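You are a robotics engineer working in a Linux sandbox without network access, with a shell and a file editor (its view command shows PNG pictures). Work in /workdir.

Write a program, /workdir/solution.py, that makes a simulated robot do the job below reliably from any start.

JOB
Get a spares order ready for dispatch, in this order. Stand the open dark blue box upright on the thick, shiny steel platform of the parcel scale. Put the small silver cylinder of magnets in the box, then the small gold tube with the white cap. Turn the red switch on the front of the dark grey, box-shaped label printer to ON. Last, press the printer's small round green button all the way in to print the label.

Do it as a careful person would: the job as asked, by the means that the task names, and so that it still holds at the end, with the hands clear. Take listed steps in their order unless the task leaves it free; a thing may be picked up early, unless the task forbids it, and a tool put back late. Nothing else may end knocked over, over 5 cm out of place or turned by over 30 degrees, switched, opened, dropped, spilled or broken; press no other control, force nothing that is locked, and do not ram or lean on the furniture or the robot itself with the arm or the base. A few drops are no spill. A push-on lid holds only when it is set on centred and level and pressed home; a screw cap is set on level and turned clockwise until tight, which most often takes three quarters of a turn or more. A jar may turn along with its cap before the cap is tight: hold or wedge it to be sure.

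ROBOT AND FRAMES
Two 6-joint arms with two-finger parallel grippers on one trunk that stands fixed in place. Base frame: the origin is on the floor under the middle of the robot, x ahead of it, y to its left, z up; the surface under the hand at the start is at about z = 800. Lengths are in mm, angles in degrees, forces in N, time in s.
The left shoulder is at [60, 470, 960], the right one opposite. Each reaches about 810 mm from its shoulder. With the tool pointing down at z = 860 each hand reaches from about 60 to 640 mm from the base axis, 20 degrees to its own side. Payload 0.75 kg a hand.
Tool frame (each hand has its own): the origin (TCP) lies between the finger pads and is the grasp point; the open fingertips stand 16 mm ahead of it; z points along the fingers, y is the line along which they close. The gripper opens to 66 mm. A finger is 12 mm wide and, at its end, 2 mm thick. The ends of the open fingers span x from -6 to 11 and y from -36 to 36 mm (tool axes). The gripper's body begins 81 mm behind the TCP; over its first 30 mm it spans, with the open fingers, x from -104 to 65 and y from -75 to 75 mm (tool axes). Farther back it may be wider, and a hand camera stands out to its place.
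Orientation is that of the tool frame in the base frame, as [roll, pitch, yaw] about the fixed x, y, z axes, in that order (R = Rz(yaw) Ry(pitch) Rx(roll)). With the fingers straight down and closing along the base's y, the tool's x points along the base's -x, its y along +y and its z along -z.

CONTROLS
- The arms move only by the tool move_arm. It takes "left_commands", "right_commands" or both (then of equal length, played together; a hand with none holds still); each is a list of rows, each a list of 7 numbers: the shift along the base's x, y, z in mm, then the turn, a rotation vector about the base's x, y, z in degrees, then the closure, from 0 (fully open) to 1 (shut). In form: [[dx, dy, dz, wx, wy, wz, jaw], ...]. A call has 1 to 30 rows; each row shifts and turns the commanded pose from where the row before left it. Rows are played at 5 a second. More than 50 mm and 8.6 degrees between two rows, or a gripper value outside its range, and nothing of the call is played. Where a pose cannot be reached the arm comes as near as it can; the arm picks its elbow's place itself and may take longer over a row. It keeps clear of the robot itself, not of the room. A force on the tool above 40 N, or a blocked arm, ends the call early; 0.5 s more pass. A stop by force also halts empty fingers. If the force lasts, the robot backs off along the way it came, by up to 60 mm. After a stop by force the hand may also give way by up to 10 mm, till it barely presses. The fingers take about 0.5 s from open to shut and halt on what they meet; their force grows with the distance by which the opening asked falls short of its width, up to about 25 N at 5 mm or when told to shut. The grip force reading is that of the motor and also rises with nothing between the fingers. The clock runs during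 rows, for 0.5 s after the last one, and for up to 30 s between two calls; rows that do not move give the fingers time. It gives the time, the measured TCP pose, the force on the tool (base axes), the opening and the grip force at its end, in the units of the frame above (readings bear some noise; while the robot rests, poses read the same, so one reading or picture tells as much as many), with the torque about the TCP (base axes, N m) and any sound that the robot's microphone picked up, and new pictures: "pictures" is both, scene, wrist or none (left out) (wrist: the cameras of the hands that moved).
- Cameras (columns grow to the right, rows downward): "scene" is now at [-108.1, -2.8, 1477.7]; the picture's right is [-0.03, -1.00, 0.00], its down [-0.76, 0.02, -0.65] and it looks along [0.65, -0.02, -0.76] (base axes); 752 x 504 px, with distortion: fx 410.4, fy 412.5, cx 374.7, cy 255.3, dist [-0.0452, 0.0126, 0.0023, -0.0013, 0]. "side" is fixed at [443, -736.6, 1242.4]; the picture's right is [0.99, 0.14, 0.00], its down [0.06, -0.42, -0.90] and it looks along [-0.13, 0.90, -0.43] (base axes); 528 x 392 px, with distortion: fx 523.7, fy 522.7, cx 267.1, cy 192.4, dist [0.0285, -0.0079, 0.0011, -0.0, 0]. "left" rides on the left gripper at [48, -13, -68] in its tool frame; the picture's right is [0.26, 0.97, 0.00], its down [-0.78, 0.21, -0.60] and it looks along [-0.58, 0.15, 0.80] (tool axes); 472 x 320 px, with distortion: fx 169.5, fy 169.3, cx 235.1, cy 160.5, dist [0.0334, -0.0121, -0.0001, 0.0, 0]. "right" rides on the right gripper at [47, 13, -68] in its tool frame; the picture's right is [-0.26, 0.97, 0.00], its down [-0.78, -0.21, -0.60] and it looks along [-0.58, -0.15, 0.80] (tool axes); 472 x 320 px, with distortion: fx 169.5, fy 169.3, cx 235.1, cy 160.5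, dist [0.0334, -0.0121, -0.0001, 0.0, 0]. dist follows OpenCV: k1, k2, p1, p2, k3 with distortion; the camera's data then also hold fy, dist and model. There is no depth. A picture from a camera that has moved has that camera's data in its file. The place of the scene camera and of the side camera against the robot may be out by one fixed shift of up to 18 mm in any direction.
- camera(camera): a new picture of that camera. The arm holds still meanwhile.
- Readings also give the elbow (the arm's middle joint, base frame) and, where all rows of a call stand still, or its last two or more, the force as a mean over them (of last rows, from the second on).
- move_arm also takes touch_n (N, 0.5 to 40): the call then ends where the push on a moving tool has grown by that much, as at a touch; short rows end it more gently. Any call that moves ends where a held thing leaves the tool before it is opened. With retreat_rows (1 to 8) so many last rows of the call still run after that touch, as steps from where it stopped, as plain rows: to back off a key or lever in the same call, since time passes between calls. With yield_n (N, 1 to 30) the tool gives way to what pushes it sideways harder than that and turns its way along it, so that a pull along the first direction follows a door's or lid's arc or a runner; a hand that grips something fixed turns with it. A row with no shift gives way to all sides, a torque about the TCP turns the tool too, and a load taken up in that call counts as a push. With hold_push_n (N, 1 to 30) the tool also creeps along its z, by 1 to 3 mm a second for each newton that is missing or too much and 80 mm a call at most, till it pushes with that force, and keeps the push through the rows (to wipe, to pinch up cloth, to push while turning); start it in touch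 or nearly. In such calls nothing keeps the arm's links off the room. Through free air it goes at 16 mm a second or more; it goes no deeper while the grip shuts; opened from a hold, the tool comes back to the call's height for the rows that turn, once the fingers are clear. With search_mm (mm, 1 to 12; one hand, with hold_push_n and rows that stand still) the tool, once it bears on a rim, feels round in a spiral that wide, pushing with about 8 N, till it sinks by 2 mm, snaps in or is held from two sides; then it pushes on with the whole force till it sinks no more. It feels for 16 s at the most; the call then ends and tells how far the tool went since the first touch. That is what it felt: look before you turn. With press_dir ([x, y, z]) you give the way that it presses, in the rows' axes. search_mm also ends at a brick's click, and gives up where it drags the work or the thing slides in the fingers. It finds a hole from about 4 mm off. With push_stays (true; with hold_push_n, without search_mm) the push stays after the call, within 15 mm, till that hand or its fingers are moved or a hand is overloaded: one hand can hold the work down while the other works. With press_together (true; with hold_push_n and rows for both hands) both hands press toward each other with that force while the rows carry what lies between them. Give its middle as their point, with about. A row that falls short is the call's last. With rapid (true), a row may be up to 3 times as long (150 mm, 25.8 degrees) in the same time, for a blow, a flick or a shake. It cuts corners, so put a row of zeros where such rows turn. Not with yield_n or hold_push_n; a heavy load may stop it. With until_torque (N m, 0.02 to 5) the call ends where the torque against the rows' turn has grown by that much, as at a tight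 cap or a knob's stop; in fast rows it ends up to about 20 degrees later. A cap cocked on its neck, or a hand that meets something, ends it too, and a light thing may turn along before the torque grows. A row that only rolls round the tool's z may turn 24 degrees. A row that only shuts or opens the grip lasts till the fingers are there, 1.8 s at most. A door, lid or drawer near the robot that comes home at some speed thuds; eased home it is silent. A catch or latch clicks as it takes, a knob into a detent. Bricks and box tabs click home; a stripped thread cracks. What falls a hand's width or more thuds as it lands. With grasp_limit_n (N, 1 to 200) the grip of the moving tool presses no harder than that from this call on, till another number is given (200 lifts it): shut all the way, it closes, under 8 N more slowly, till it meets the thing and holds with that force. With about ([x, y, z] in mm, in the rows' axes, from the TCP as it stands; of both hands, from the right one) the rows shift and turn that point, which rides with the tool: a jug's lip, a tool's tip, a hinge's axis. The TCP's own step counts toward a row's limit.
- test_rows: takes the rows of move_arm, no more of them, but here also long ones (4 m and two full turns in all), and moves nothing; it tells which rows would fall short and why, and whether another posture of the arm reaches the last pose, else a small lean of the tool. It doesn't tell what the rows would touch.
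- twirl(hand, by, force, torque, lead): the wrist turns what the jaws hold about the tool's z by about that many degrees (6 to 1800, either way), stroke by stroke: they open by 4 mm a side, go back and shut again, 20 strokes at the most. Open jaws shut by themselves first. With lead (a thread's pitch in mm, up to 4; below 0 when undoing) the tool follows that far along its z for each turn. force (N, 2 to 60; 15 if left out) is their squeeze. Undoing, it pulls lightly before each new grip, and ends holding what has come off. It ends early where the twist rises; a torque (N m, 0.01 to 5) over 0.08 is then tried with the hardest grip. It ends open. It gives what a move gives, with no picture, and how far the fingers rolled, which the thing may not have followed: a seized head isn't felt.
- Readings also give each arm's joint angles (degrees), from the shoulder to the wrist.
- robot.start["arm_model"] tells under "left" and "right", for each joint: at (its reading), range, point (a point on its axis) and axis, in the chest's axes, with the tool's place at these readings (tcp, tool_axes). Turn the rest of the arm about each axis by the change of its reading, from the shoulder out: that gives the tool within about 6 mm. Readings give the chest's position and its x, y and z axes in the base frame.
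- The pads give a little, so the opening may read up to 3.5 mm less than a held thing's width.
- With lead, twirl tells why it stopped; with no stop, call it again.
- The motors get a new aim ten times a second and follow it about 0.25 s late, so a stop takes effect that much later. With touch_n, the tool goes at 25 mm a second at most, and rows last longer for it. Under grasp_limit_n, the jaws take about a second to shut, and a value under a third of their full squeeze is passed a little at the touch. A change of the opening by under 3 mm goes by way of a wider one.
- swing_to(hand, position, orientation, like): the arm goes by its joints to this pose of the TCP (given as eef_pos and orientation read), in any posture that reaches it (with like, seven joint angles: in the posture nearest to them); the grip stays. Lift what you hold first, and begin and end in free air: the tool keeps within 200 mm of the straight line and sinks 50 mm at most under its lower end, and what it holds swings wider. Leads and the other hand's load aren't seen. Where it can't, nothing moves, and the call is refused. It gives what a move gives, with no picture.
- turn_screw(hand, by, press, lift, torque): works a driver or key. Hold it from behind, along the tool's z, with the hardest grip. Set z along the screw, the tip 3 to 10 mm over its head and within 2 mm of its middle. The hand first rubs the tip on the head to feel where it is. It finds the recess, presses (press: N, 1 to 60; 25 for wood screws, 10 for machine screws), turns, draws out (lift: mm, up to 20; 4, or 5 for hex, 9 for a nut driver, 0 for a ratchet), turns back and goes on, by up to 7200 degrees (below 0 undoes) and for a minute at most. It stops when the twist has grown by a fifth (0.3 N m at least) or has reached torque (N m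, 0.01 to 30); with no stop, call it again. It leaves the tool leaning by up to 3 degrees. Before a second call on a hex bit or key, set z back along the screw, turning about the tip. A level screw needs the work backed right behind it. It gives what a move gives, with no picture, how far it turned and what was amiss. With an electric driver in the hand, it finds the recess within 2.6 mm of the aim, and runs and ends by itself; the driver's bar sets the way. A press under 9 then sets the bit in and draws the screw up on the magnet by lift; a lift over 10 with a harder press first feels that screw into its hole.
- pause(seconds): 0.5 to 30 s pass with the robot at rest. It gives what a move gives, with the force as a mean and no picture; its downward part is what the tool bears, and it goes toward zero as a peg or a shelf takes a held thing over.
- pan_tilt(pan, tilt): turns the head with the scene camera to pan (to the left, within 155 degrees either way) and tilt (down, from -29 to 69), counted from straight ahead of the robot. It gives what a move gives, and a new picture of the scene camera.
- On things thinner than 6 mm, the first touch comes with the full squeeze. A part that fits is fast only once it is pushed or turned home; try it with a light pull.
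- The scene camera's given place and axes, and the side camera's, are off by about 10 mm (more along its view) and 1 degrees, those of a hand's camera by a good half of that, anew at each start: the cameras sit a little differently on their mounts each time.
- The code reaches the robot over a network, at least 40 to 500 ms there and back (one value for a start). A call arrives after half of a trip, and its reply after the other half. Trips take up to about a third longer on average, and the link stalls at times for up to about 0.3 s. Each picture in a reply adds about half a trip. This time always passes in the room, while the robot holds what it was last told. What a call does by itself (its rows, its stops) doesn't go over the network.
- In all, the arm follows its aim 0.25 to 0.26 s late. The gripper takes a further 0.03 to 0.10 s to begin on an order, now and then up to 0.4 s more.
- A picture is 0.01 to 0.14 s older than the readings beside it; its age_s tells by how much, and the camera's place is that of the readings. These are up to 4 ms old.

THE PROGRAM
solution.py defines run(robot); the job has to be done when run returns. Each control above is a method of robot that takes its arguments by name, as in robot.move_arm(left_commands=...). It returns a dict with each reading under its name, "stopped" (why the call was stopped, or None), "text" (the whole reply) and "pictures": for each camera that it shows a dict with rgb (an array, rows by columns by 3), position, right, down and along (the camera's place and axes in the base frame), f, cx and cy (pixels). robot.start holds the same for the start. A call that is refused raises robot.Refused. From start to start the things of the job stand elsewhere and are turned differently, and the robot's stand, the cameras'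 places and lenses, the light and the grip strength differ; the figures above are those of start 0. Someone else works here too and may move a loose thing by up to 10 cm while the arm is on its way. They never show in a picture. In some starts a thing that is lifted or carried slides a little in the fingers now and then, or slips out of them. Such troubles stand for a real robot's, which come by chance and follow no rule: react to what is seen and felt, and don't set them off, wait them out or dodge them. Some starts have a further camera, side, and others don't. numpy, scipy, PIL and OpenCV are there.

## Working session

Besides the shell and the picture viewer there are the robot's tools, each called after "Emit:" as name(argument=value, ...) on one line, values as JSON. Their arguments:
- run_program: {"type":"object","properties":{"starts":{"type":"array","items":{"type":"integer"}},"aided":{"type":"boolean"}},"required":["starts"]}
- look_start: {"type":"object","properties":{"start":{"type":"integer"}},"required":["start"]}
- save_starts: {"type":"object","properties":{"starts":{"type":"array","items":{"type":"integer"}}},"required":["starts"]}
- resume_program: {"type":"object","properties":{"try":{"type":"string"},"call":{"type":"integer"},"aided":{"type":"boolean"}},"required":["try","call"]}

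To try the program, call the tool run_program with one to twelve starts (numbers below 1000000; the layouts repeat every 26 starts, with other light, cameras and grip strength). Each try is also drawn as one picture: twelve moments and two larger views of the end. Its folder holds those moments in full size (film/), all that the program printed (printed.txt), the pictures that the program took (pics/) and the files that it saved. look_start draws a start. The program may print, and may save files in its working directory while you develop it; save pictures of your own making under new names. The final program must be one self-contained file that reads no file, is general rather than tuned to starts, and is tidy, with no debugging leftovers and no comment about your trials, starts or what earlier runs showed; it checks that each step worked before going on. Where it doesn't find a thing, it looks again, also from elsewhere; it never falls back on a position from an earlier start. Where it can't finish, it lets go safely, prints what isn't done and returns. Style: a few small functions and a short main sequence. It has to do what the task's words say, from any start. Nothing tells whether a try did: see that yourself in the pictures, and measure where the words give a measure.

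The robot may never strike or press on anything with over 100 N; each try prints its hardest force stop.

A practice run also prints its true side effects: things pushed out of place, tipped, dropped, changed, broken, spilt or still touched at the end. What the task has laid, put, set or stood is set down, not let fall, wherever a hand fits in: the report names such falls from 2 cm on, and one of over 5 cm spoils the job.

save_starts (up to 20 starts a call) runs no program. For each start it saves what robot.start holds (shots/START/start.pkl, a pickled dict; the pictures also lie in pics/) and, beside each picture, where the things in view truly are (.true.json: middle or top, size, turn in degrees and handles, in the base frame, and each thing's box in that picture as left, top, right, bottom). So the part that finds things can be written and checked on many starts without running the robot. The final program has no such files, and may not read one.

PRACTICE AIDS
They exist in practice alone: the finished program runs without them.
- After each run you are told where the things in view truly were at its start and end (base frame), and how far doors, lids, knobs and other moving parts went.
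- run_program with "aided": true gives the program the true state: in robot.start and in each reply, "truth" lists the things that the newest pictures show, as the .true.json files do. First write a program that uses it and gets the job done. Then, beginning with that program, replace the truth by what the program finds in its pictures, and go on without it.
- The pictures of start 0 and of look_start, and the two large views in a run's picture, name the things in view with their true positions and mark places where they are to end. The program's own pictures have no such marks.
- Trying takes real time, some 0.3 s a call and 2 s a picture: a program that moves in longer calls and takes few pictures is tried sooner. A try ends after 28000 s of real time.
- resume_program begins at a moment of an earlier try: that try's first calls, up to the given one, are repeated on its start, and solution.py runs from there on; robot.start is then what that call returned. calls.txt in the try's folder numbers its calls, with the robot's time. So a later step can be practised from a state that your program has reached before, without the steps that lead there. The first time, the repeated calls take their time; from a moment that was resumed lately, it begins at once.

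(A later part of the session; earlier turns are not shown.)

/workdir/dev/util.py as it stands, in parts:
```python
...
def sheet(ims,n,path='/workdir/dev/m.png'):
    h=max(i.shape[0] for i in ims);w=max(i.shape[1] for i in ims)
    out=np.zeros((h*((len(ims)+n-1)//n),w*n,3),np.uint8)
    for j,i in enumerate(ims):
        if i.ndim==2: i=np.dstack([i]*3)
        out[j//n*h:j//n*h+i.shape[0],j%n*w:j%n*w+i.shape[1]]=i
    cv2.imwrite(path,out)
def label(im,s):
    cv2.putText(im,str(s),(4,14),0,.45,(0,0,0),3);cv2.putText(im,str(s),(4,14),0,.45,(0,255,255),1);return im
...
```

Emit:
run_program(starts=[232,233,312,313,314,315,316,317,318,319,320,330])

```text
start 232: the program ran to its end; ended at 342 s after 288 calls; force stops 0; side effects: none; picture: runs/036_start232/film.png
truly, at the start (base frame, mm): box base middle [394.0, -12.0, 822.0], turned -148.0 degrees; parcel scale platform top [550.0, 250.0, 859.0], turned -90.0 degrees; magnet stack middle [338.0, -160.0, 820.0], turned 98.0 degrees; eyelet refill tube middle [294.0, 197.0, 825.0], turned -122.0 degrees; label printer power switch middle [587.0, -168.0, 875.0], turned to 0.0 degrees (shut 0.0, open 90.0); label printer print button middle [590.0, -290.0, 860.0], slid to -0.0 (shut 0.0, open 5.0); parcel scale pan middle [550.0, 250.0, 854.0], slid to 1.2 (shut -2.0, open 10.0); parcel scale middle [578.0, 250.0, 1000.0], turned -90.0 degrees; label printer lid middle [705.0, -220.0, 918.0], turned to -0.0 degrees (shut 0.0, open 100.0); parcel scale tare button middle [705.0, 150.0, 1159.0], slid to -0.0 (shut 0.0, open 5.0)
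truly, at the end (base frame, mm): box base middle [507.0, 256.0, 883.0], turned -91.0 degrees; parcel scale platform top [550.0, 250.0, 859.0], turned -90.0 degrees; magnet stack middle [506.0, 220.0, 883.0], turned 70.0 degrees; eyelet refill tube middle [507.0, 281.0, 888.0], turned -167.0 degrees; label printer power switch middle [587.0, -168.0, 875.0], turned to 90.0 degrees (shut 0.0, open 90.0); label printer print button middle [590.0, -290.0, 860.0], slid to -0.0 (shut 0.0, open 5.0); sample carton middle [430.0, 720.0, 875.0], turned -88.0 degrees; parcel scale pan middle [550.0, 250.0, 854.0], slid to 1.4 (shut -2.0, open 10.0); parcel scale middle [578.0, 250.0, 1000.0], turned -90.0 degrees; dispatch bench labels drawer middle [441.0, 400.0, 681.0], slid to 0.0 (shut 0.0, open 328.0); parcel scale power switch middle [702.0, 340.0, 1149.0], turned to 0.0 degrees (shut 0.0, open 90.0)
truly, parts that move: label printer power switch turns from 0 (shut) to 90 (open) degrees: 0 at the start, 0 to 90 on the way, 90 at the end; label printer print button slides from 0 (shut) to 5 (open) mm: -0 at the start, -0 to 5 on the way, -0 at the end; parcel scale pan slides from -2 (shut) to 10 (open) mm: 1.2 at the start, 1.2 to 3.2 on the way, 1.4 at the end; label printer lid turns from 0 (shut) to 100 (open) degrees: -0 at the start, -0 to -0 on the way, -0 at the end; parcel scale tare button slides from 0 (shut) to 5 (open) mm: -0 at the start, -0 to -0 on the way, -0 at the end; dispatch bench labels drawer slides from 0 (shut) to 328 (open) mm: 0 at the start, 0 to 0 on the way, 0 at the end; parcel scale power switch turns from 0 (shut) to 90 (open) degrees: 0 at the start, 0 to 0 on the way, 0 at the end; code scanner power switch turns from 0 (shut) to 90 (open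) degrees: 0 at the start, 0 to 0 on the way, 0 at the end
The order is packed, the printer is on and its button was pressed all the way in.

start 233: the program ran to its end; ended at 264 s after 205 calls; force stops 0; side effects: none; picture: runs/036_start233/film.png
truly, at the start (base frame, mm): box base middle [445.0, -17.0, 822.0], turned -121.0 degrees; parcel scale platform top [500.0, 300.0, 859.0], turned -90.0 degrees; magnet stack middle [256.0, 17.0, 820.0], turned -141.0 degrees; eyelet refill tube middle [241.0, 283.0, 825.0], turned 37.0 degrees; label printer power switch middle [537.0, -118.0, 875.0], turned to 0.0 degrees (shut 0.0, open 90.0); label printer print button middle [540.0, -240.0, 860.0], slid to -0.0 (shut 0.0, open 5.0); label printer lid middle [655.0, -170.0, 918.0], turned to -0.0 degrees (shut 0.0, open 100.0); parcel scale pan middle [500.0, 300.0, 854.0], slid to 1.2 (shut -2.0, open 10.0); parcel scale middle [528.0, 300.0, 1000.0], turned -90.0 degrees; parcel scale tare button middle [655.0, 200.0, 1159.0], slid to -0.0 (shut 0.0, open 5.0)
truly, at the end (base frame, mm): box base middle [466.0, 286.0, 883.0], turned -82.0 degrees; parcel scale platform top [500.0, 300.0, 859.0], turned -90.0 degrees; magnet stack middle [471.0, 258.0, 883.0], turned -162.0 degrees; eyelet refill tube middle [467.0, 313.0, 888.0], turned -6.0 degrees; label printer power switch middle [537.0, -118.0, 875.0], turned to 90.0 degrees (shut 0.0, open 90.0); label printer print button middle [540.0, -240.0, 860.0], slid to -0.0 (shut 0.0, open 5.0); parcel scale pan middle [500.0, 300.0, 854.0], slid to 1.4 (shut -2.0, open 10.0); parcel scale middle [528.0, 300.0, 1000.0], turned -90.0 degrees; parcel scale power switch middle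 [652.0, 390.0, 1149.0], turned to 0.0 degrees (shut 0.0, open 90.0); dispatch bench labels drawer middle [391.0, 450.0, 681.0], slid to 0.0 (shut 0.0, open 328.0); sample carton middle [380.0, 770.0, 875.0], turned -88.0 degrees; parcel scale tare button middle [655.0, 200.0, 1159.0], slid to -0.0 (shut 0.0, open 5.0)
truly, parts that move: label printer power switch turns from 0 (shut) to 90 (open) degrees: 0 at the start, 0 to 90 on the way, 90 at the end; label printer print button slides from 0 (shut) to 5 (open) mm: -0 at the start, -0 to 5 on the way, -0 at the end; label printer lid turns from 0 (shut) to 100 (open) degrees: -0 at the start, -0 to -0 on the way, -0 at the end; parcel scale pan slides from -2 (shut) to 10 (open) mm: 1.2 at the start, 1.2 to 3.2 on the way, 1.4 at the end; parcel scale tare button slides from 0 (shut) to 5 (open) mm: -0 at the start, -0 to -0 on the way, -0 at the end; parcel scale power switch turns from 0 (shut) to 90 (open) degrees: 0 at the start, 0 to 0 on the way, 0 at the end; dispatch bench labels drawer slides from 0 (shut) to 328 (open) mm: 0 at the start, 0 to 0 on the way, 0 at the end; code scanner power switch turns from 0 (shut) to 90 (open) degrees: 0 at the start, 0 to 0 on the way, 0 at the end
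Setback: the box moved
The order is packed, the printer is on and its button was pressed all the way in.

start 312: the program ran to its end; ended at 336 s after 238 calls; force stops 0; side effects: none; picture: runs/036_start312/film.png
truly, at the start (base frame, mm): box base middle [410.0, -60.0, 822.0], turned 131.0 degrees; parcel scale platform top [550.0, 250.0, 859.0], turned -90.0 degrees; magnet stack middle [332.0, -179.0, 820.0], turned 172.0 degrees; eyelet refill tube middle [362.0, 86.0, 825.0], turned -143.0 degrees; label printer power switch middle [587.0, -168.0, 875.0], turned to 0.0 degrees (shut 0.0, open 90.0); label printer print button middle [590.0, -290.0, 860.0], slid to -0.0 (shut 0.0, open 5.0); parcel scale pan middle [550.0, 250.0, 854.0], slid to 1.2 (shut -2.0, open 10.0); parcel scale middle [578.0, 250.0, 1000.0], turned -90.0 degrees; parcel scale tare button middle [705.0, 150.0, 1159.0], slid to -0.0 (shut 0.0, open 5.0); label printer lid middle [705.0, -220.0, 918.0], turned to -0.0 degrees (shut 0.0, open 100.0)
truly, at the end (base frame, mm): box base middle [527.0, 258.0, 883.0], turned 88.0 degrees; parcel scale platform top [550.0, 250.0, 859.0], turned -90.0 degrees; magnet stack middle [529.0, 227.0, 883.0], turned 136.0 degrees; eyelet refill tube middle [530.0, 289.0, 888.0], turned 94.0 degrees; label printer power switch middle [587.0, -168.0, 875.0], turned to 90.0 degrees (shut 0.0, open 90.0); label printer print button middle [590.0, -290.0, 860.0], slid to -0.0 (shut 0.0, open 5.0); parcel scale pan middle [550.0, 250.0, 854.0], slid to 1.4 (shut -2.0, open 10.0); sample carton middle [430.0, 720.0, 875.0], turned -88.0 degrees; parcel scale middle [578.0, 250.0, 1000.0], turned -90.0 degrees; dispatch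 bench labels drawer middle [441.0, 400.0, 681.0], slid to 0.0 (shut 0.0, open 328.0); parcel scale power switch middle [702.0, 340.0, 1149.0], turned to 0.0 degrees (shut 0.0, open 90.0)
truly, parts that move: label printer power switch turns from 0 (shut) to 90 (open) degrees: 0 at the start, 0 to 90 on the way, 90 at the end; label printer print button slides from 0 (shut) to 5 (open) mm: -0 at the start, -0 to 5 on the way, -0 at the end; parcel scale pan slides from -2 (shut) to 10 (open) mm: 1.2 at the start, 1.2 to 3.2 on the way, 1.4 at the end; parcel scale tare button slides from 0 (shut) to 5 (open) mm: -0 at the start, -0 to -0 on the way, -0 at the end; label printer lid turns from 0 (shut) to 100 (open) degrees: -0 at the start, -0 to -0 on the way, -0 at the end; dispatch bench labels drawer slides from 0 (shut) to 328 (open) mm: 0 at the start, 0 to 0 on the way, 0 at the end; parcel scale power switch turns from 0 (shut) to 90 (open) degrees: 0 at the start, 0 to 0 on the way, 0 at the end; code scanner power switch turns from 0 (shut) to 90 (open) degrees: 0 at the start, 0 to 0 on the way, 0 at the end
The order is packed, the printer is on and its button was pressed all the way in.

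start 313: the program ran to its end; ended at 272 s after 215 calls; force stops 1, the hardest at 40 N; side effects: none; picture: runs/036_start313/film.png
truly, at the start (base frame, mm): box base middle [530.0, 31.0, 822.0], turned 27.0 degrees; parcel scale platform top [550.0, 300.0, 859.0], turned -90.0 degrees; magnet stack middle [372.0, 13.0, 820.0], turned 20.0 degrees; eyelet refill tube middle [348.0, 127.0, 825.0], turned 120.0 degrees; label printer power switch middle [587.0, -118.0, 875.0], turned to 0.0 degrees (shut 0.0, open 90.0); label printer print button middle [590.0, -240.0, 860.0], slid to -0.0 (shut 0.0, open 5.0); parcel scale pan middle [550.0, 300.0, 854.0], slid to 1.2 (shut -2.0, open 10.0); parcel scale middle [578.0, 300.0, 1000.0], turned -90.0 degrees; parcel scale tare button middle [705.0, 200.0, 1159.0], slid to -0.0 (shut 0.0, open 5.0); label printer lid middle [705.0, -170.0, 918.0], turned to -0.0 degrees (shut 0.0, open 100.0)
truly, at the end (base frame, mm): box base middle [517.0, 299.0, 883.0], turned 94.0 degrees; parcel scale platform top [550.0, 300.0, 859.0], turned -90.0 degrees; magnet stack middle [519.0, 268.0, 883.0], turned -24.0 degrees; eyelet refill tube middle [518.0, 331.0, 888.0], turned 29.0 degrees; label printer power switch middle [587.0, -118.0, 875.0], turned to 86.6 degrees (shut 0.0, open 90.0); label printer print button middle [590.0, -240.0, 860.0], slid to -0.0 (shut 0.0, open 5.0); parcel scale pan middle [550.0, 300.0, 854.0], slid to 1.4 (shut -2.0, open 10.0); parcel scale middle [578.0, 300.0, 1000.0], turned -90.0 degrees; dispatch bench labels drawer middle [441.0, 450.0, 681.0], slid to 0.0 (shut 0.0, open 328.0); sample carton middle [430.0, 770.0, 875.0], turned -88.0 degrees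; parcel scale power switch middle [702.0, 390.0, 1149.0], turned to 0.0 degrees (shut 0.0, open 90.0)
truly, parts that move: label printer power switch turns from 0 (shut) to 90 (open) degrees: 0 at the start, 0 to 90 on the way, 86.6 at the end; label printer print button slides from 0 (shut) to 5 (open) mm: -0 at the start, -0 to 5 on the way, -0 at the end; parcel scale pan slides from -2 (shut) to 10 (open) mm: 1.2 at the start, 1.2 to 3 on the way, 1.4 at the end; parcel scale tare button slides from 0 (shut) to 5 (open) mm: -0 at the start, -0 to -0 on the way, -0 at the end; label printer lid turns from 0 (shut) to 100 (open) degrees: -0 at the start, -0 to -0 on the way, -0 at the end; dispatch bench labels drawer slides from 0 (shut) to 328 (open) mm: 0 at the start, 0 to 0 on the way, 0 at the end; parcel scale power switch turns from 0 (shut) to 90 (open) degrees: 0 at the start, 0 to 0 on the way, 0 at the end; code scanner power switch turns from 0 (shut) to 90 (open) degrees: 0 at the start, 0 to 0 on the way, 0 at the end
Setback: stopped in row 3 (right hand): the force on the tool passed its limit at 40 N (the readings are from after the stop); the commanded pose is now the measured one
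The order is packed, the printer is on and its button was pressed all the way in.

start 314: the program ran to its end; ended at 292 s after 244 calls; force stops 0; side effects: none; picture: runs/036_start314/film.png
truly, at the start (base frame, mm): box base middle [392.0, -75.0, 822.0], turned 81.0 degrees; parcel scale platform top [500.0, 250.0, 859.0], turned -90.0 degrees; magnet stack middle [349.0, -205.0, 820.0], turned -30.0 degrees; eyelet refill tube middle [313.0, 194.0, 825.0], turned 12.0 degrees; label printer power switch middle [537.0, -168.0, 875.0], turned to 0.0 degrees (shut 0.0, open 90.0); label printer print button middle [540.0, -290.0, 860.0], slid to -0.0 (shut 0.0, open 5.0); parcel scale pan middle [500.0, 250.0, 854.0], slid to 1.2 (shut -2.0, open 10.0); parcel scale middle [528.0, 250.0, 1000.0], turned -90.0 degrees; label printer lid middle [655.0, -220.0, 918.0], turned to -0.0 degrees (shut 0.0, open 100.0); parcel scale tare button middle [655.0, 150.0, 1159.0], slid to -0.0 (shut 0.0, open 5.0)
truly, at the end (base frame, mm): box base middle [452.0, 242.0, 883.0], turned 89.0 degrees; parcel scale platform top [500.0, 250.0, 859.0], turned -90.0 degrees; magnet stack middle [457.0, 214.0, 883.0], turned -15.0 degrees; eyelet refill tube middle [455.0, 270.0, 888.0], turned -74.0 degrees; label printer power switch middle [537.0, -168.0, 875.0], turned to 90.0 degrees (shut 0.0, open 90.0); label printer print button middle [540.0, -290.0, 860.0], slid to -0.0 (shut 0.0, open 5.0); parcel scale pan middle [500.0, 250.0, 854.0], slid to 1.4 (shut -2.0, open 10.0); parcel scale middle [528.0, 250.0, 1000.0], turned -90.0 degrees; sample carton middle [380.0, 720.0, 875.0], turned -88.0 degrees; parcel scale power switch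 middle [652.0, 340.0, 1149.0], turned to 0.0 degrees (shut 0.0, open 90.0); dispatch bench labels drawer middle [391.0, 400.0, 681.0], slid to 0.0 (shut 0.0, open 328.0); label printer lid middle [655.0, -220.0, 918.0], turned to -0.0 degrees (shut 0.0, open 100.0)
truly, parts that move: label printer power switch turns from 0 (shut) to 90 (open) degrees: 0 at the start, 0 to 90 on the way, 90 at the end; label printer print button slides from 0 (shut) to 5 (open) mm: -0 at the start, -0 to 5 on the way, -0 at the end; parcel scale pan slides from -2 (shut) to 10 (open) mm: 1.2 at the start, 1.2 to 3.3 on the way, 1.4 at the end; label printer lid turns from 0 (shut) to 100 (open) degrees: -0 at the start, -0 to -0 on the way, -0 at the end; parcel scale tare button slides from 0 (shut) to 5 (open) mm: -0 at the start, -0 to -0 on the way, -0 at the end; parcel scale power switch turns from 0 (shut) to 90 (open) degrees: 0 at the start, 0 to 0 on the way, 0 at the end; dispatch bench labels drawer slides from 0 (shut) to 328 (open) mm: 0 at the start, 0 to 0 on the way, 0 at the end; code scanner power switch turns from 0 (shut) to 90 (open) degrees: 0 at the start, 0 to 0 on the way, 0 at the end
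Setback: the box moved
The order is packed, the printer is on and its button was pressed all the way in.

start 315: the program ran to its end; ended at 362 s after 245 calls; force stops 0; side effects: none; picture: runs/036_start315/film.png
truly, at the start (base frame, mm): box base middle [374.0, -34.0, 822.0], turned -16.0 degrees; parcel scale platform top [550.0, 250.0, 859.0], turned -90.0 degrees; magnet stack middle [347.0, -174.0, 820.0], turned 95.0 degrees; eyelet refill tube middle [290.0, 129.0, 825.0], turned -141.0 degrees; label printer power switch middle [587.0, -168.0, 875.0], turned to 0.0 degrees (shut 0.0, open 90.0); label printer print button middle [590.0, -290.0, 860.0], slid to -0.0 (shut 0.0, open 5.0); parcel scale pan middle [550.0, 250.0, 854.0], slid to 1.2 (shut -2.0, open 10.0); parcel scale middle [578.0, 250.0, 1000.0], turned -90.0 degrees; parcel scale tare button middle [705.0, 150.0, 1159.0], slid to -0.0 (shut 0.0, open 5.0); label printer lid middle [705.0, -220.0, 918.0], turned to -0.0 degrees (shut 0.0, open 100.0)
truly, at the end (base frame, mm): box base middle [518.0, 252.0, 883.0], turned -85.0 degrees; parcel scale platform top [550.0, 250.0, 859.0], turned -90.0 degrees; magnet stack middle [515.0, 213.0, 883.0], turned 59.0 degrees; eyelet refill tube middle [516.0, 275.0, 888.0], turned 169.0 degrees; label printer power switch middle [587.0, -168.0, 875.0], turned to 88.7 degrees (shut 0.0, open 90.0); label printer print button middle [590.0, -290.0, 860.0], slid to -0.0 (shut 0.0, open 5.0); sample carton middle [430.0, 720.0, 875.0], turned -88.0 degrees; parcel scale pan middle [550.0, 250.0, 854.0], slid to 1.4 (shut -2.0, open 10.0); parcel scale middle [578.0, 250.0, 1000.0], turned -90.0 degrees;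 dispatch bench labels drawer middle [441.0, 400.0, 681.0], slid to 0.0 (shut 0.0, open 328.0); parcel scale power switch middle [702.0, 340.0, 1149.0], turned to 0.0 degrees (shut 0.0, open 90.0)
truly, parts that move: label printer power switch turns from 0 (shut) to 90 (open) degrees: 0 at the start, 0 to 90 on the way, 88.7 at the end; label printer print button slides from 0 (shut) to 5 (open) mm: -0 at the start, -0 to 5 on the way, -0 at the end; parcel scale pan slides from -2 (shut) to 10 (open) mm: 1.2 at the start, 1.2 to 3.3 on the way, 1.4 at the end; parcel scale tare button slides from 0 (shut) to 5 (open) mm: -0 at the start, -0 to -0 on the way, -0 at the end; label printer lid turns from 0 (shut) to 100 (open) degrees: -0 at the start, -0 to -0 on the way, -0 at the end; dispatch bench labels drawer slides from 0 (shut) to 328 (open) mm: 0 at the start, 0 to 0 on the way, 0 at the end; parcel scale power switch turns from 0 (shut) to 90 (open) degrees: 0 at the start, 0 to 0 on the way, 0 at the end; code scanner power switch turns from 0 (shut) to 90 (open) degrees: 0 at the start, 0 to 0 on the way, 0 at the end
The order is packed, the printer is on and its button was pressed all the way in.

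start 316: the program ran to its end; ended at 370 s after 235 calls; force stops 0; side effects: none; picture: runs/036_start316/film.png
truly, at the start (base frame, mm): box base middle [278.0, -144.0, 822.0], turned 94.0 degrees; parcel scale platform top [500.0, 200.0, 859.0], turned -90.0 degrees; magnet stack middle [371.0, -175.0, 820.0], turned -114.0 degrees; eyelet refill tube middle [236.0, 135.0, 825.0], turned -8.0 degrees; label printer power switch middle [537.0, -218.0, 875.0], turned to 0.0 degrees (shut 0.0, open 90.0); label printer print button middle [540.0, -340.0, 860.0], slid to -0.0 (shut 0.0, open 5.0); parcel scale pan middle [500.0, 200.0, 854.0], slid to 1.2 (shut -2.0, open 10.0); label printer lid middle [655.0, -270.0, 918.0], turned to -0.0 degrees (shut 0.0, open 100.0); parcel scale middle [528.0, 200.0, 1000.0], turned -90.0 degrees; parcel scale tare button middle [655.0, 100.0, 1159.0], slid to -0.0 (shut 0.0, open 5.0)
truly, at the end (base frame, mm): box base middle [463.0, 210.0, 883.0], turned 88.0 degrees; parcel scale platform top [500.0, 200.0, 859.0], turned -90.0 degrees; magnet stack middle [465.0, 175.0, 883.0], turned -141.0 degrees; eyelet refill tube middle [466.0, 236.0, 888.0], turned -38.0 degrees; label printer power switch middle [537.0, -218.0, 875.0], turned to 89.8 degrees (shut 0.0, open 90.0); label printer print button middle [540.0, -340.0, 860.0], slid to -0.0 (shut 0.0, open 5.0); sample carton middle [380.0, 670.0, 875.0], turned -88.0 degrees; parcel scale pan middle [500.0, 200.0, 854.0], slid to 1.4 (shut -2.0, open 10.0); parcel scale middle [528.0, 200.0, 1000.0], turned -90.0 degrees; parcel scale power switch middle [652.0, 290.0, 1149.0], turned to 0.0 degrees (shut 0.0, open 90.0); dispatch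 bench labels drawer middle [391.0, 350.0, 681.0], slid to 0.0 (shut 0.0, open 328.0); label printer lid middle [655.0, -270.0, 918.0], turned to -0.0 degrees (shut 0.0, open 100.0)
truly, parts that move: label printer power switch turns from 0 (shut) to 90 (open) degrees: 0 at the start, 0 to 90 on the way, 89.8 at the end; label printer print button slides from 0 (shut) to 5 (open) mm: -0 at the start, -0 to 5 on the way, -0 at the end; parcel scale pan slides from -2 (shut) to 10 (open) mm: 1.2 at the start, 1.2 to 3.3 on the way, 1.4 at the end; label printer lid turns from 0 (shut) to 100 (open) degrees: -0 at the start, -0 to -0 on the way, -0 at the end; parcel scale tare button slides from 0 (shut) to 5 (open) mm: -0 at the start, -0 to -0 on the way, -0 at the end; parcel scale power switch turns from 0 (shut) to 90 (open) degrees: 0 at the start, 0 to 0 on the way, 0 at the end; dispatch bench labels drawer slides from 0 (shut) to 328 (open) mm: 0 at the start, 0 to 0 on the way, 0 at the end; code scanner power switch turns from 0 (shut) to 90 (open) degrees: 0 at the start, 0 to 0 on the way, 0 at the end
The order is packed, the printer is on and its button was pressed all the way in.

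start 317: the program ran to its end; ended at 360 s after 284 calls; force stops 0; side effects: none; picture: runs/036_start317/film.png
truly, at the start (base frame, mm): box base middle [484.0, -105.0, 822.0], turned -37.0 degrees; parcel scale platform top [550.0, 200.0, 859.0], turned -90.0 degrees; magnet stack middle [307.0, -342.0, 820.0], turned -40.0 degrees; eyelet refill tube middle [348.0, 22.0, 825.0], turned 3.0 degrees; label printer power switch middle [587.0, -218.0, 875.0], turned to 0.0 degrees (shut 0.0, open 90.0); label printer print button middle [590.0, -340.0, 860.0], slid to -0.0 (shut 0.0, open 5.0); parcel scale pan middle [550.0, 200.0, 854.0], slid to 1.2 (shut -2.0, open 10.0); parcel scale middle [578.0, 200.0, 1000.0], turned -90.0 degrees; label printer lid middle [705.0, -270.0, 918.0], turned to -0.0 degrees (shut 0.0, open 100.0); parcel scale tare button middle [705.0, 100.0, 1159.0], slid to -0.0 (shut 0.0, open 5.0)
truly, at the end (base frame, mm): box base middle [511.0, 229.0, 883.0], turned 94.0 degrees; parcel scale platform top [550.0, 200.0, 859.0], turned -90.0 degrees; magnet stack middle [506.0, 197.0, 883.0], turned -130.0 degrees; eyelet refill tube middle [506.0, 259.0, 888.0], turned -100.0 degrees; label printer power switch middle [587.0, -218.0, 875.0], turned to 90.0 degrees (shut 0.0, open 90.0); label printer print button middle [590.0, -340.0, 860.0], slid to -0.0 (shut 0.0, open 5.0); sample carton middle [430.0, 670.0, 875.0], turned -88.0 degrees; parcel scale pan middle [550.0, 200.0, 854.0], slid to 1.4 (shut -2.0, open 10.0); parcel scale middle [578.0, 200.0, 1000.0], turned -90.0 degrees; dispatch bench labels drawer middle [441.0, 350.0, 681.0], slid to 0.0 (shut 0.0, open 328.0); parcel scale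 power switch middle [702.0, 290.0, 1149.0], turned to 0.0 degrees (shut 0.0, open 90.0)
truly, parts that move: label printer power switch turns from 0 (shut) to 90 (open) degrees: 0 at the start, 0 to 90 on the way, 90 at the end; label printer print button slides from 0 (shut) to 5 (open) mm: -0 at the start, -0 to 5 on the way, -0 at the end; parcel scale pan slides from -2 (shut) to 10 (open) mm: 1.2 at the start, 1.2 to 3.4 on the way, 1.4 at the end; label printer lid turns from 0 (shut) to 100 (open) degrees: -0 at the start, -0 to -0 on the way, -0 at the end; parcel scale tare button slides from 0 (shut) to 5 (open) mm: -0 at the start, -0 to -0 on the way, -0 at the end; dispatch bench labels drawer slides from 0 (shut) to 328 (open) mm: 0 at the start, 0 to 0 on the way, 0 at the end; parcel scale power switch turns from 0 (shut) to 90 (open) degrees: 0 at the start, 0 to 0 on the way, 0 at the end; code scanner power switch turns from 0 (shut) to 90 (open) degrees: 0 at the start, 0 to 0 on the way, 0 at the end
The order is packed, the printer is on and its button was pressed all the way in.

start 318: the program ran to its end; ended at 605 s after 367 calls; force stops 0; side effects: none; picture: runs/036_start318/film.png
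truly, at the start (base frame, mm): box base middle [375.0, -63.0, 822.0], turned -1.0 degrees; parcel scale platform top [500.0, 250.0, 859.0], turned -90.0 degrees; magnet stack middle [238.0, -201.0, 820.0], turned -171.0 degrees; eyelet refill tube middle [315.0, 41.0, 825.0], turned -172.0 degrees; label printer power switch middle [537.0, -168.0, 875.0], turned to 0.0 degrees (shut 0.0, open 90.0); label printer print button middle [540.0, -290.0, 860.0], slid to -0.0 (shut 0.0, open 5.0); label printer lid middle [655.0, -220.0, 918.0], turned to -0.0 degrees (shut 0.0, open 100.0); parcel scale pan middle [500.0, 250.0, 854.0], slid to 1.2 (shut -2.0, open 10.0); parcel scale middle [528.0, 250.0, 1000.0], turned -90.0 degrees; parcel scale tare button middle [655.0, 150.0, 1159.0], slid to -0.0 (shut 0.0, open 5.0); code scanner power switch middle [707.0, -630.0, 1050.0], turned to 0.0 degrees (shut 0.0, open 90.0)
truly, at the end (base frame, mm): box base middle [479.0, 250.0, 883.0], turned 99.0 degrees; parcel scale platform top [500.0, 250.0, 859.0], turned -90.0 degrees; magnet stack middle [478.0, 231.0, 872.0], turned 12.0 degrees; eyelet refill tube middle [144.0, 162.0, 54.0], turned -127.0 degrees; label printer power switch middle [537.0, -168.0, 875.0], turned to 0.0 degrees (shut 0.0, open 90.0); label printer print button middle [540.0, -290.0, 860.0], slid to -0.0 (shut 0.0, open 5.0); parcel scale pan middle [500.0, 250.0, 854.0], slid to 1.4 (shut -2.0, open 10.0); parcel scale middle [528.0, 250.0, 1000.0], turned -90.0 degrees; sample carton middle [380.0, 720.0, 875.0], turned -88.0 degrees; parcel scale power switch middle [652.0, 340.0, 1149.0], turned to 0.0 degrees (shut 0.0, open 90.0); dispatch bench labels drawer middle [391.0, 400.0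, 681.0], slid to 0.0 (shut 0.0, open 328.0); label printer lid middle [655.0, -220.0, 918.0], turned to -0.0 degrees (shut 0.0, open 100.0)
truly, parts that move: label printer power switch turns from 0 (shut) to 90 (open) degrees: 0 at the start, 0 to 0 on the way, 0 at the end; label printer print button slides from 0 (shut) to 5 (open) mm: -0 at the start, -0 to -0 on the way, -0 at the end; label printer lid turns from 0 (shut) to 100 (open) degrees: -0 at the start, -0 to -0 on the way, -0 at the end; parcel scale pan slides from -2 (shut) to 10 (open) mm: 1.2 at the start, 1.2 to 3.5 on the way, 1.4 at the end; parcel scale tare button slides from 0 (shut) to 5 (open) mm: -0 at the start, -0 to -0 on the way, -0 at the end; code scanner power switch turns from 0 (shut) to 90 (open) degrees: 0 at the start, 0 to 0 on the way, 0 at the end; parcel scale power switch turns from 0 (shut) to 90 (open) degrees: 0 at the start, 0 to 0 on the way, 0 at the end; dispatch bench labels drawer slides from 0 (shut) to 328 (open) mm: 0 at the start, 0 to 0 on the way, 0 at the end
Setback: stopped in row 10 (left hand): the held thing left the tool; the commanded pose is now the measured one
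Setback: stopped in row 1 (left hand): the held thing left the tool; the commanded pose is now the measured one
Setback: could not find the tube
Setback: could not find the tube
Setback: could not find the tube
Setback: could not find the tube
Setback: could not find the tube
Setback: could not find the tube
Setback: could not find the tube
Not done: put the tube in the box; switch the printer on; press the print button; draw the hands clear

start 319: the program ran to its end; ended at 416 s after 268 calls; force stops 0; side effects: none; picture: runs/036_start319/film.png
truly, at the start (base frame, mm): box base middle [438.0, -131.0, 822.0], turned -84.0 degrees; parcel scale platform top [550.0, 200.0, 859.0], turned -90.0 degrees; magnet stack middle [300.0, -286.0, 820.0], turned 173.0 degrees; eyelet refill tube middle [320.0, 218.0, 825.0], turned 0.0 degrees; label printer power switch middle [587.0, -218.0, 875.0], turned to 0.0 degrees (shut 0.0, open 90.0); label printer print button middle [590.0, -340.0, 860.0], slid to -0.0 (shut 0.0, open 5.0); parcel scale pan middle [550.0, 200.0, 854.0], slid to 1.2 (shut -2.0, open 10.0); parcel scale middle [578.0, 200.0, 1000.0], turned -90.0 degrees; parcel scale tare button middle [705.0, 100.0, 1159.0], slid to -0.0 (shut 0.0, open 5.0); parcel scale power switch middle [702.0, 290.0, 1149.0], turned to 0.0 degrees (shut 0.0, open 90.0)
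truly, at the end (base frame, mm): box base middle [504.0, 215.0, 883.0], turned -92.0 degrees; parcel scale platform top [550.0, 200.0, 859.0], turned -90.0 degrees; magnet stack middle [507.0, 183.0, 883.0], turned 133.0 degrees; eyelet refill tube middle [507.0, 241.0, 888.0], turned -60.0 degrees; label printer power switch middle [587.0, -218.0, 875.0], turned to 84.9 degrees (shut 0.0, open 90.0); label printer print button middle [590.0, -340.0, 860.0], slid to -0.0 (shut 0.0, open 5.0); sample carton middle [430.0, 670.0, 875.0], turned -88.0 degrees; parcel scale pan middle [550.0, 200.0, 854.0], slid to 1.4 (shut -2.0, open 10.0); parcel scale middle [578.0, 200.0, 1000.0], turned -90.0 degrees; dispatch bench labels drawer middle [441.0, 350.0, 681.0], slid to 0.0 (shut 0.0, open 328.0); parcel scale power switch middle [702.0, 290.0, 1149.0], turned to 0.0 degrees (shut 0.0, open 90.0)
truly, parts that move: label printer power switch turns from 0 (shut) to 90 (open) degrees: 0 at the start, 0 to 90 on the way, 84.9 at the end; label printer print button slides from 0 (shut) to 5 (open) mm: -0 at the start, -0 to 5 on the way, -0 at the end; parcel scale pan slides from -2 (shut) to 10 (open) mm: 1.2 at the start, 1.2 to 2.9 on the way, 1.4 at the end; parcel scale tare button slides from 0 (shut) to 5 (open) mm: -0 at the start, -0 to -0 on the way, -0 at the end; parcel scale power switch turns from 0 (shut) to 90 (open) degrees: 0 at the start, 0 to 0 on the way, 0 at the end; dispatch bench labels drawer slides from 0 (shut) to 328 (open) mm: 0 at the start, 0 to 0 on the way, 0 at the end; label printer lid turns from 0 (shut) to 100 (open) degrees: -0 at the start, -0 to -0 on the way, -0 at the end; code scanner power switch turns from 0 (shut) to 90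 (open) degrees: 0 at the start, 0 to 0 on the way, 0 at the end
The order is packed, the printer is on and its button was pressed all the way in.

start 320: the program ran to its end; ended at 431 s after 282 calls; force stops 0; side effects: none; picture: runs/036_start320/film.png
truly, at the start (base frame, mm): box base middle [478.0, -47.0, 822.0], turned -32.0 degrees; parcel scale platform top [550.0, 250.0, 859.0], turned -90.0 degrees; magnet stack middle [292.0, -84.0, 820.0], turned -116.0 degrees; eyelet refill tube middle [340.0, 153.0, 825.0], turned -110.0 degrees; label printer power switch middle [587.0, -168.0, 875.0], turned to 0.0 degrees (shut 0.0, open 90.0); label printer print button middle [590.0, -290.0, 860.0], slid to -0.0 (shut 0.0, open 5.0); parcel scale pan middle [550.0, 250.0, 854.0], slid to 1.2 (shut -2.0, open 10.0); parcel scale middle [578.0, 250.0, 1000.0], turned -90.0 degrees; label printer lid middle [705.0, -220.0, 918.0], turned to -0.0 degrees (shut 0.0, open 100.0); parcel scale tare button middle [705.0, 150.0, 1159.0], slid to -0.0 (shut 0.0, open 5.0)
truly, at the end (base frame, mm): box base middle [518.0, 256.0, 883.0], turned -88.0 degrees; parcel scale platform top [550.0, 250.0, 859.0], turned -90.0 degrees; magnet stack middle [519.0, 224.0, 883.0], turned -176.0 degrees; eyelet refill tube middle [521.0, 282.0, 888.0], turned 163.0 degrees; label printer power switch middle [587.0, -168.0, 875.0], turned to 89.8 degrees (shut 0.0, open 90.0); label printer print button middle [590.0, -290.0, 860.0], slid to -0.0 (shut 0.0, open 5.0); parcel scale pan middle [550.0, 250.0, 854.0], slid to 1.4 (shut -2.0, open 10.0); sample carton middle [430.0, 720.0, 875.0], turned -88.0 degrees; parcel scale middle [578.0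, 250.0, 1000.0], turned -90.0 degrees; dispatch bench labels drawer middle [441.0, 400.0, 681.0], slid to 0.0 (shut 0.0, open 328.0); parcel scale power switch middle [702.0, 340.0, 1149.0], turned to 0.0 degrees (shut 0.0, open 90.0)
truly, parts that move: label printer power switch turns from 0 (shut) to 90 (open) degrees: 0 at the start, 0 to 90 on the way, 89.8 at the end; label printer print button slides from 0 (shut) to 5 (open) mm: -0 at the start, -0 to 5 on the way, -0 at the end; parcel scale pan slides from -2 (shut) to 10 (open) mm: 1.2 at the start, 1.2 to 3.3 on the way, 1.4 at the end; label printer lid turns from 0 (shut) to 100 (open) degrees: -0 at the start, -0 to -0 on the way, -0 at the end; parcel scale tare button slides from 0 (shut) to 5 (open) mm: -0 at the start, -0 to -0 on the way, -0 at the end; dispatch bench labels drawer slides from 0 (shut) to 328 (open) mm: 0 at the start, 0 to 0 on the way, 0 at the end; parcel scale power switch turns from 0 (shut) to 90 (open) degrees: 0 at the start, 0 to 0 on the way, 0 at the end; code scanner power switch turns from 0 (shut) to 90 (open) degrees: 0 at the start, 0 to 0 on the way, 0 at the end
Setback: the box moved
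The order is packed, the printer is on and its button was pressed all the way in.

start 330: the program ran to its end; ended at 387 s after 297 calls; force stops 1, the hardest at 40 N; side effects: none; picture: runs/036_start330/film.png
truly, at the start (base frame, mm): box base middle [352.0, -143.0, 822.0], turned 167.0 degrees; parcel scale platform top [550.0, 250.0, 859.0], turned -90.0 degrees; magnet stack middle [440.0, -257.0, 820.0], turned -106.0 degrees; eyelet refill tube middle [305.0, 20.0, 825.0], turned 67.0 degrees; label printer power switch middle [587.0, -168.0, 875.0], turned to 0.0 degrees (shut 0.0, open 90.0); label printer print button middle [590.0, -290.0, 860.0], slid to -0.0 (shut 0.0, open 5.0); parcel scale pan middle [550.0, 250.0, 854.0], slid to 1.2 (shut -2.0, open 10.0); parcel scale middle [578.0, 250.0, 1000.0], turned -90.0 degrees; parcel scale tare button middle [705.0, 150.0, 1159.0], slid to -0.0 (shut 0.0, open 5.0); label printer lid middle [705.0, -220.0, 918.0], turned to -0.0 degrees (shut 0.0, open 100.0)
truly, at the end (base frame, mm): box base middle [523.0, 261.0, 883.0], turned -88.0 degrees; parcel scale platform top [550.0, 250.0, 859.0], turned -90.0 degrees; magnet stack middle [526.0, 232.0, 883.0], turned 179.0 degrees; eyelet refill tube middle [525.0, 290.0, 888.0], turned 39.0 degrees; label printer power switch middle [587.0, -168.0, 875.0], turned to 89.8 degrees (shut 0.0, open 90.0); label printer print button middle [590.0, -290.0, 860.0], slid to -0.0 (shut 0.0, open 5.0); parcel scale pan middle [550.0, 250.0, 854.0], slid to 1.4 (shut -2.0, open 10.0); sample carton middle [430.0, 720.0, 875.0], turned -88.0 degrees; parcel scale middle [578.0, 250.0, 1000.0], turned -90.0 degrees; dispatch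 bench labels drawer middle [441.0, 400.0, 681.0], slid to 0.0 (shut 0.0, open 328.0); parcel scale power switch middle [702.0, 340.0, 1149.0], turned to 0.0 degrees (shut 0.0, open 90.0)
truly, parts that move: label printer power switch turns from 0 (shut) to 90 (open) degrees: 0 at the start, 0 to 90 on the way, 89.8 at the end; label printer print button slides from 0 (shut) to 5 (open) mm: -0 at the start, -0 to 5 on the way, -0 at the end; parcel scale pan slides from -2 (shut) to 10 (open) mm: 1.2 at the start, 1.2 to 3.1 on the way, 1.4 at the end; parcel scale tare button slides from 0 (shut) to 5 (open) mm: -0 at the start, -0 to -0 on the way, -0 at the end; label printer lid turns from 0 (shut) to 100 (open) degrees: -0 at the start, -0 to -0 on the way, -0 at the end; dispatch bench labels drawer slides from 0 (shut) to 328 (open) mm: 0 at the start, 0 to 0 on the way, 0 at the end; parcel scale power switch turns from 0 (shut) to 90 (open) degrees: 0 at the start, 0 to 0 on the way, 0 at the end; code scanner power switch turns from 0 (shut) to 90 (open) degrees: 0 at the start, 0 to 0 on the way, 0 at the end
Setback: stopped in row 1 (right hand): the force on the tool passed its limit at 40 N (the readings are from after the stop); the commanded pose is now the measured one
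The order is packed, the printer is on and its button was pressed all the way in.
```

```bash
cd /workdir/runs; ls 036_start318 | head; head -5 036_start318/calls.txt | cut -c1-250; for s in 318 313 330; do echo == $s; grep -n -i -B7 -A2 -e "stop" -e "left the" 036_start$s/calls.txt | cut -c1-220; done | head -90
```

```text
calls.txt
film
film.png
pics
printed.txt
solution.py
1 0.8 s move_arm
2 1.7 s move_arm
3 2.8 s move_arm
4 5.8 s move_arm
5 6.5 s move_arm
== 318
== 313
== 330
```

View /workdir/runs/036_start318/film.png

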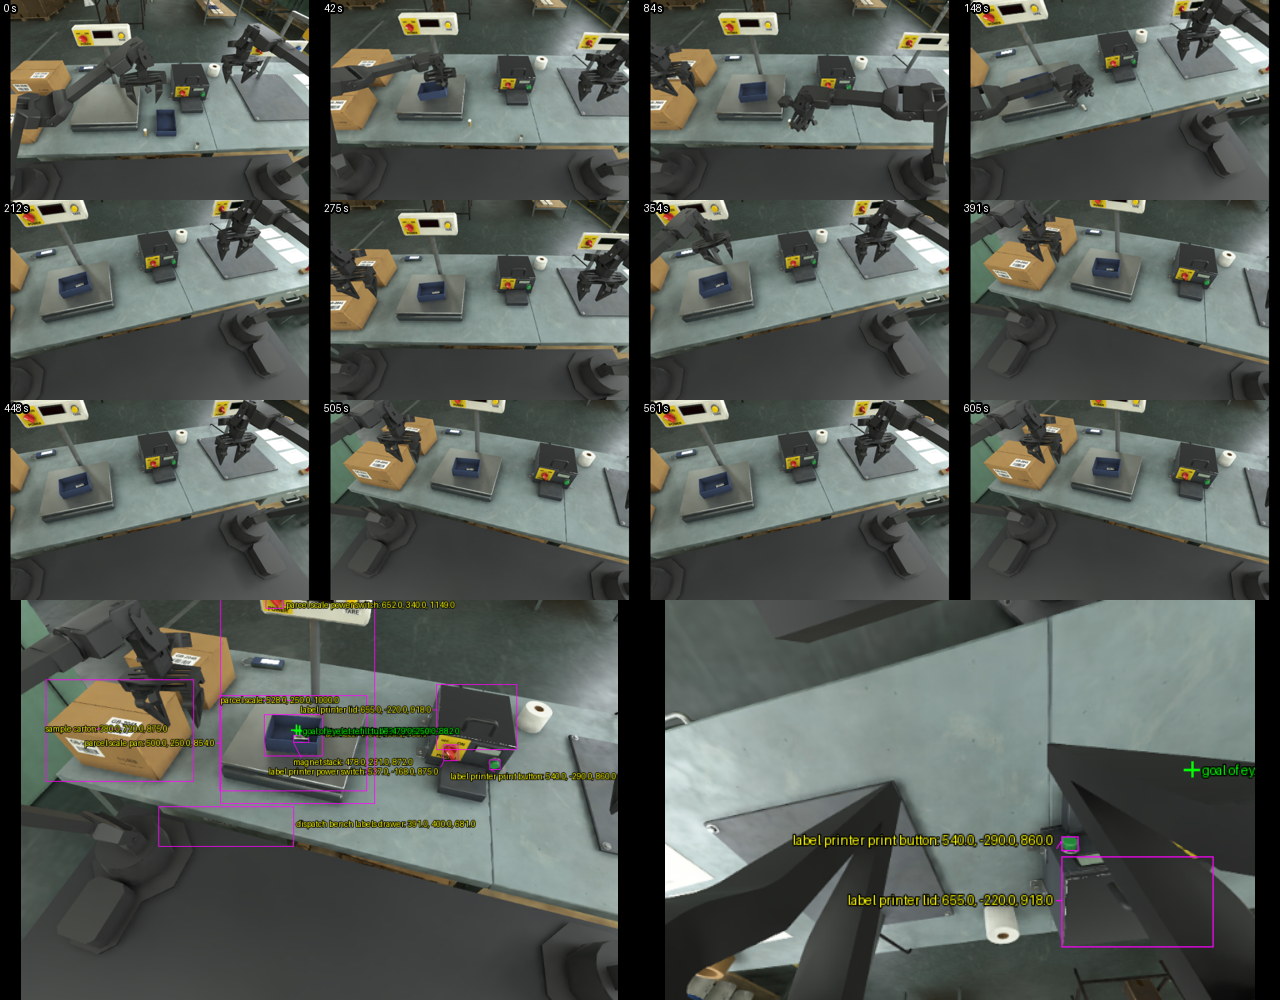

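```bash
cd /workdir/runs; grep pan_tilt 036_start318/calls.txt | head -12 | tr '\n' ';'; echo; ls 036_start318/pics | grep png | head -50 | tr '\n' ' '; for s in 313 330 319; do echo; echo == $s;  grep -v move_arm 036_start$s/calls.txt | tr '\n' ';'; done; cd ../dev; python - <<'E'
from util import *
fs=sorted(glob.glob('../runs/036_start318/pics/*.png'))
ims=[]
for f in fs[10:34]:
    im=cv2.imread(f); im=im[:260,46:426] if 'scene' not in f else im[110:370,170:550]
    ims.append(label(im.copy(),f.split('/')[-1]))
sheet(ims,5)
E
```

```text
7 9.2 s pan_tilt;44 57.7 s pan_tilt;45 60.3 s pan_tilt;82 104.1 s pan_tilt;104 137.0 s pan_tilt;153 199.8 s pan_tilt;160 212.5 s pan_tilt;161 214.4 s pan_tilt;162 216.2 s pan_tilt;183 257.1 s pan_tilt;190 270.7 s pan_tilt;191 273.1 s pan_tilt;
000_left.png 000_right.png 000_scene.png 000_side.png 001_left.png 002_right.png 008_scene.png 011_left.png 013_left.png 017_left.png 053_scene.png 054_scene.png 056_right.png 059_right.png 062_right.png 098_scene.png 101_left.png 103_left.png 106_left.png 124_scene.png 126_left.png 129_left.png 132_left.png 148_left.png 176_left.png 179_scene.png 181_left.png 183_left.png 187_scene.png 188_scene.png 189_scene.png 191_left.png 196_right.png 200_left.png 205_left.png 209_right.png 212_scene.png 214_left.png 216_left.png 219_scene.png 220_scene.png 221_scene.png 223_left.png 227_right.png 232_left.png 236_left.png 241_right.png 244_scene.png 246_left.png 249_left.png 
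== 313
7 9.6 s pan_tilt;46 57.3 s pan_tilt;47 59.4 s pan_tilt;92 114.4 s pan_tilt;135 167.6 s pan_tilt;137 172.5 s swing_to;194 240.9 s swing_to;195 242.2 s pan_tilt;197 247.3 s swing_to;215 271.5 s swing_to;
== 330
7 10.3 s pan_tilt;47 59.8 s pan_tilt;86 112.0 s pan_tilt;87 114.1 s pan_tilt;133 170.5 s pan_tilt;185 238.7 s pan_tilt;238 307.9 s pan_tilt;240 313.4 s swing_to;297 386.4 s swing_to;
== 319
7 11.7 s pan_tilt;47 69.4 s pan_tilt;82 125.1 s pan_tilt;83 127.7 s pan_tilt;121 185.2 s pan_tilt;168 259.1 s pan_tilt;210 326.3 s pan_tilt;212 331.9 s swing_to;268 416.3 s swing_to;
```

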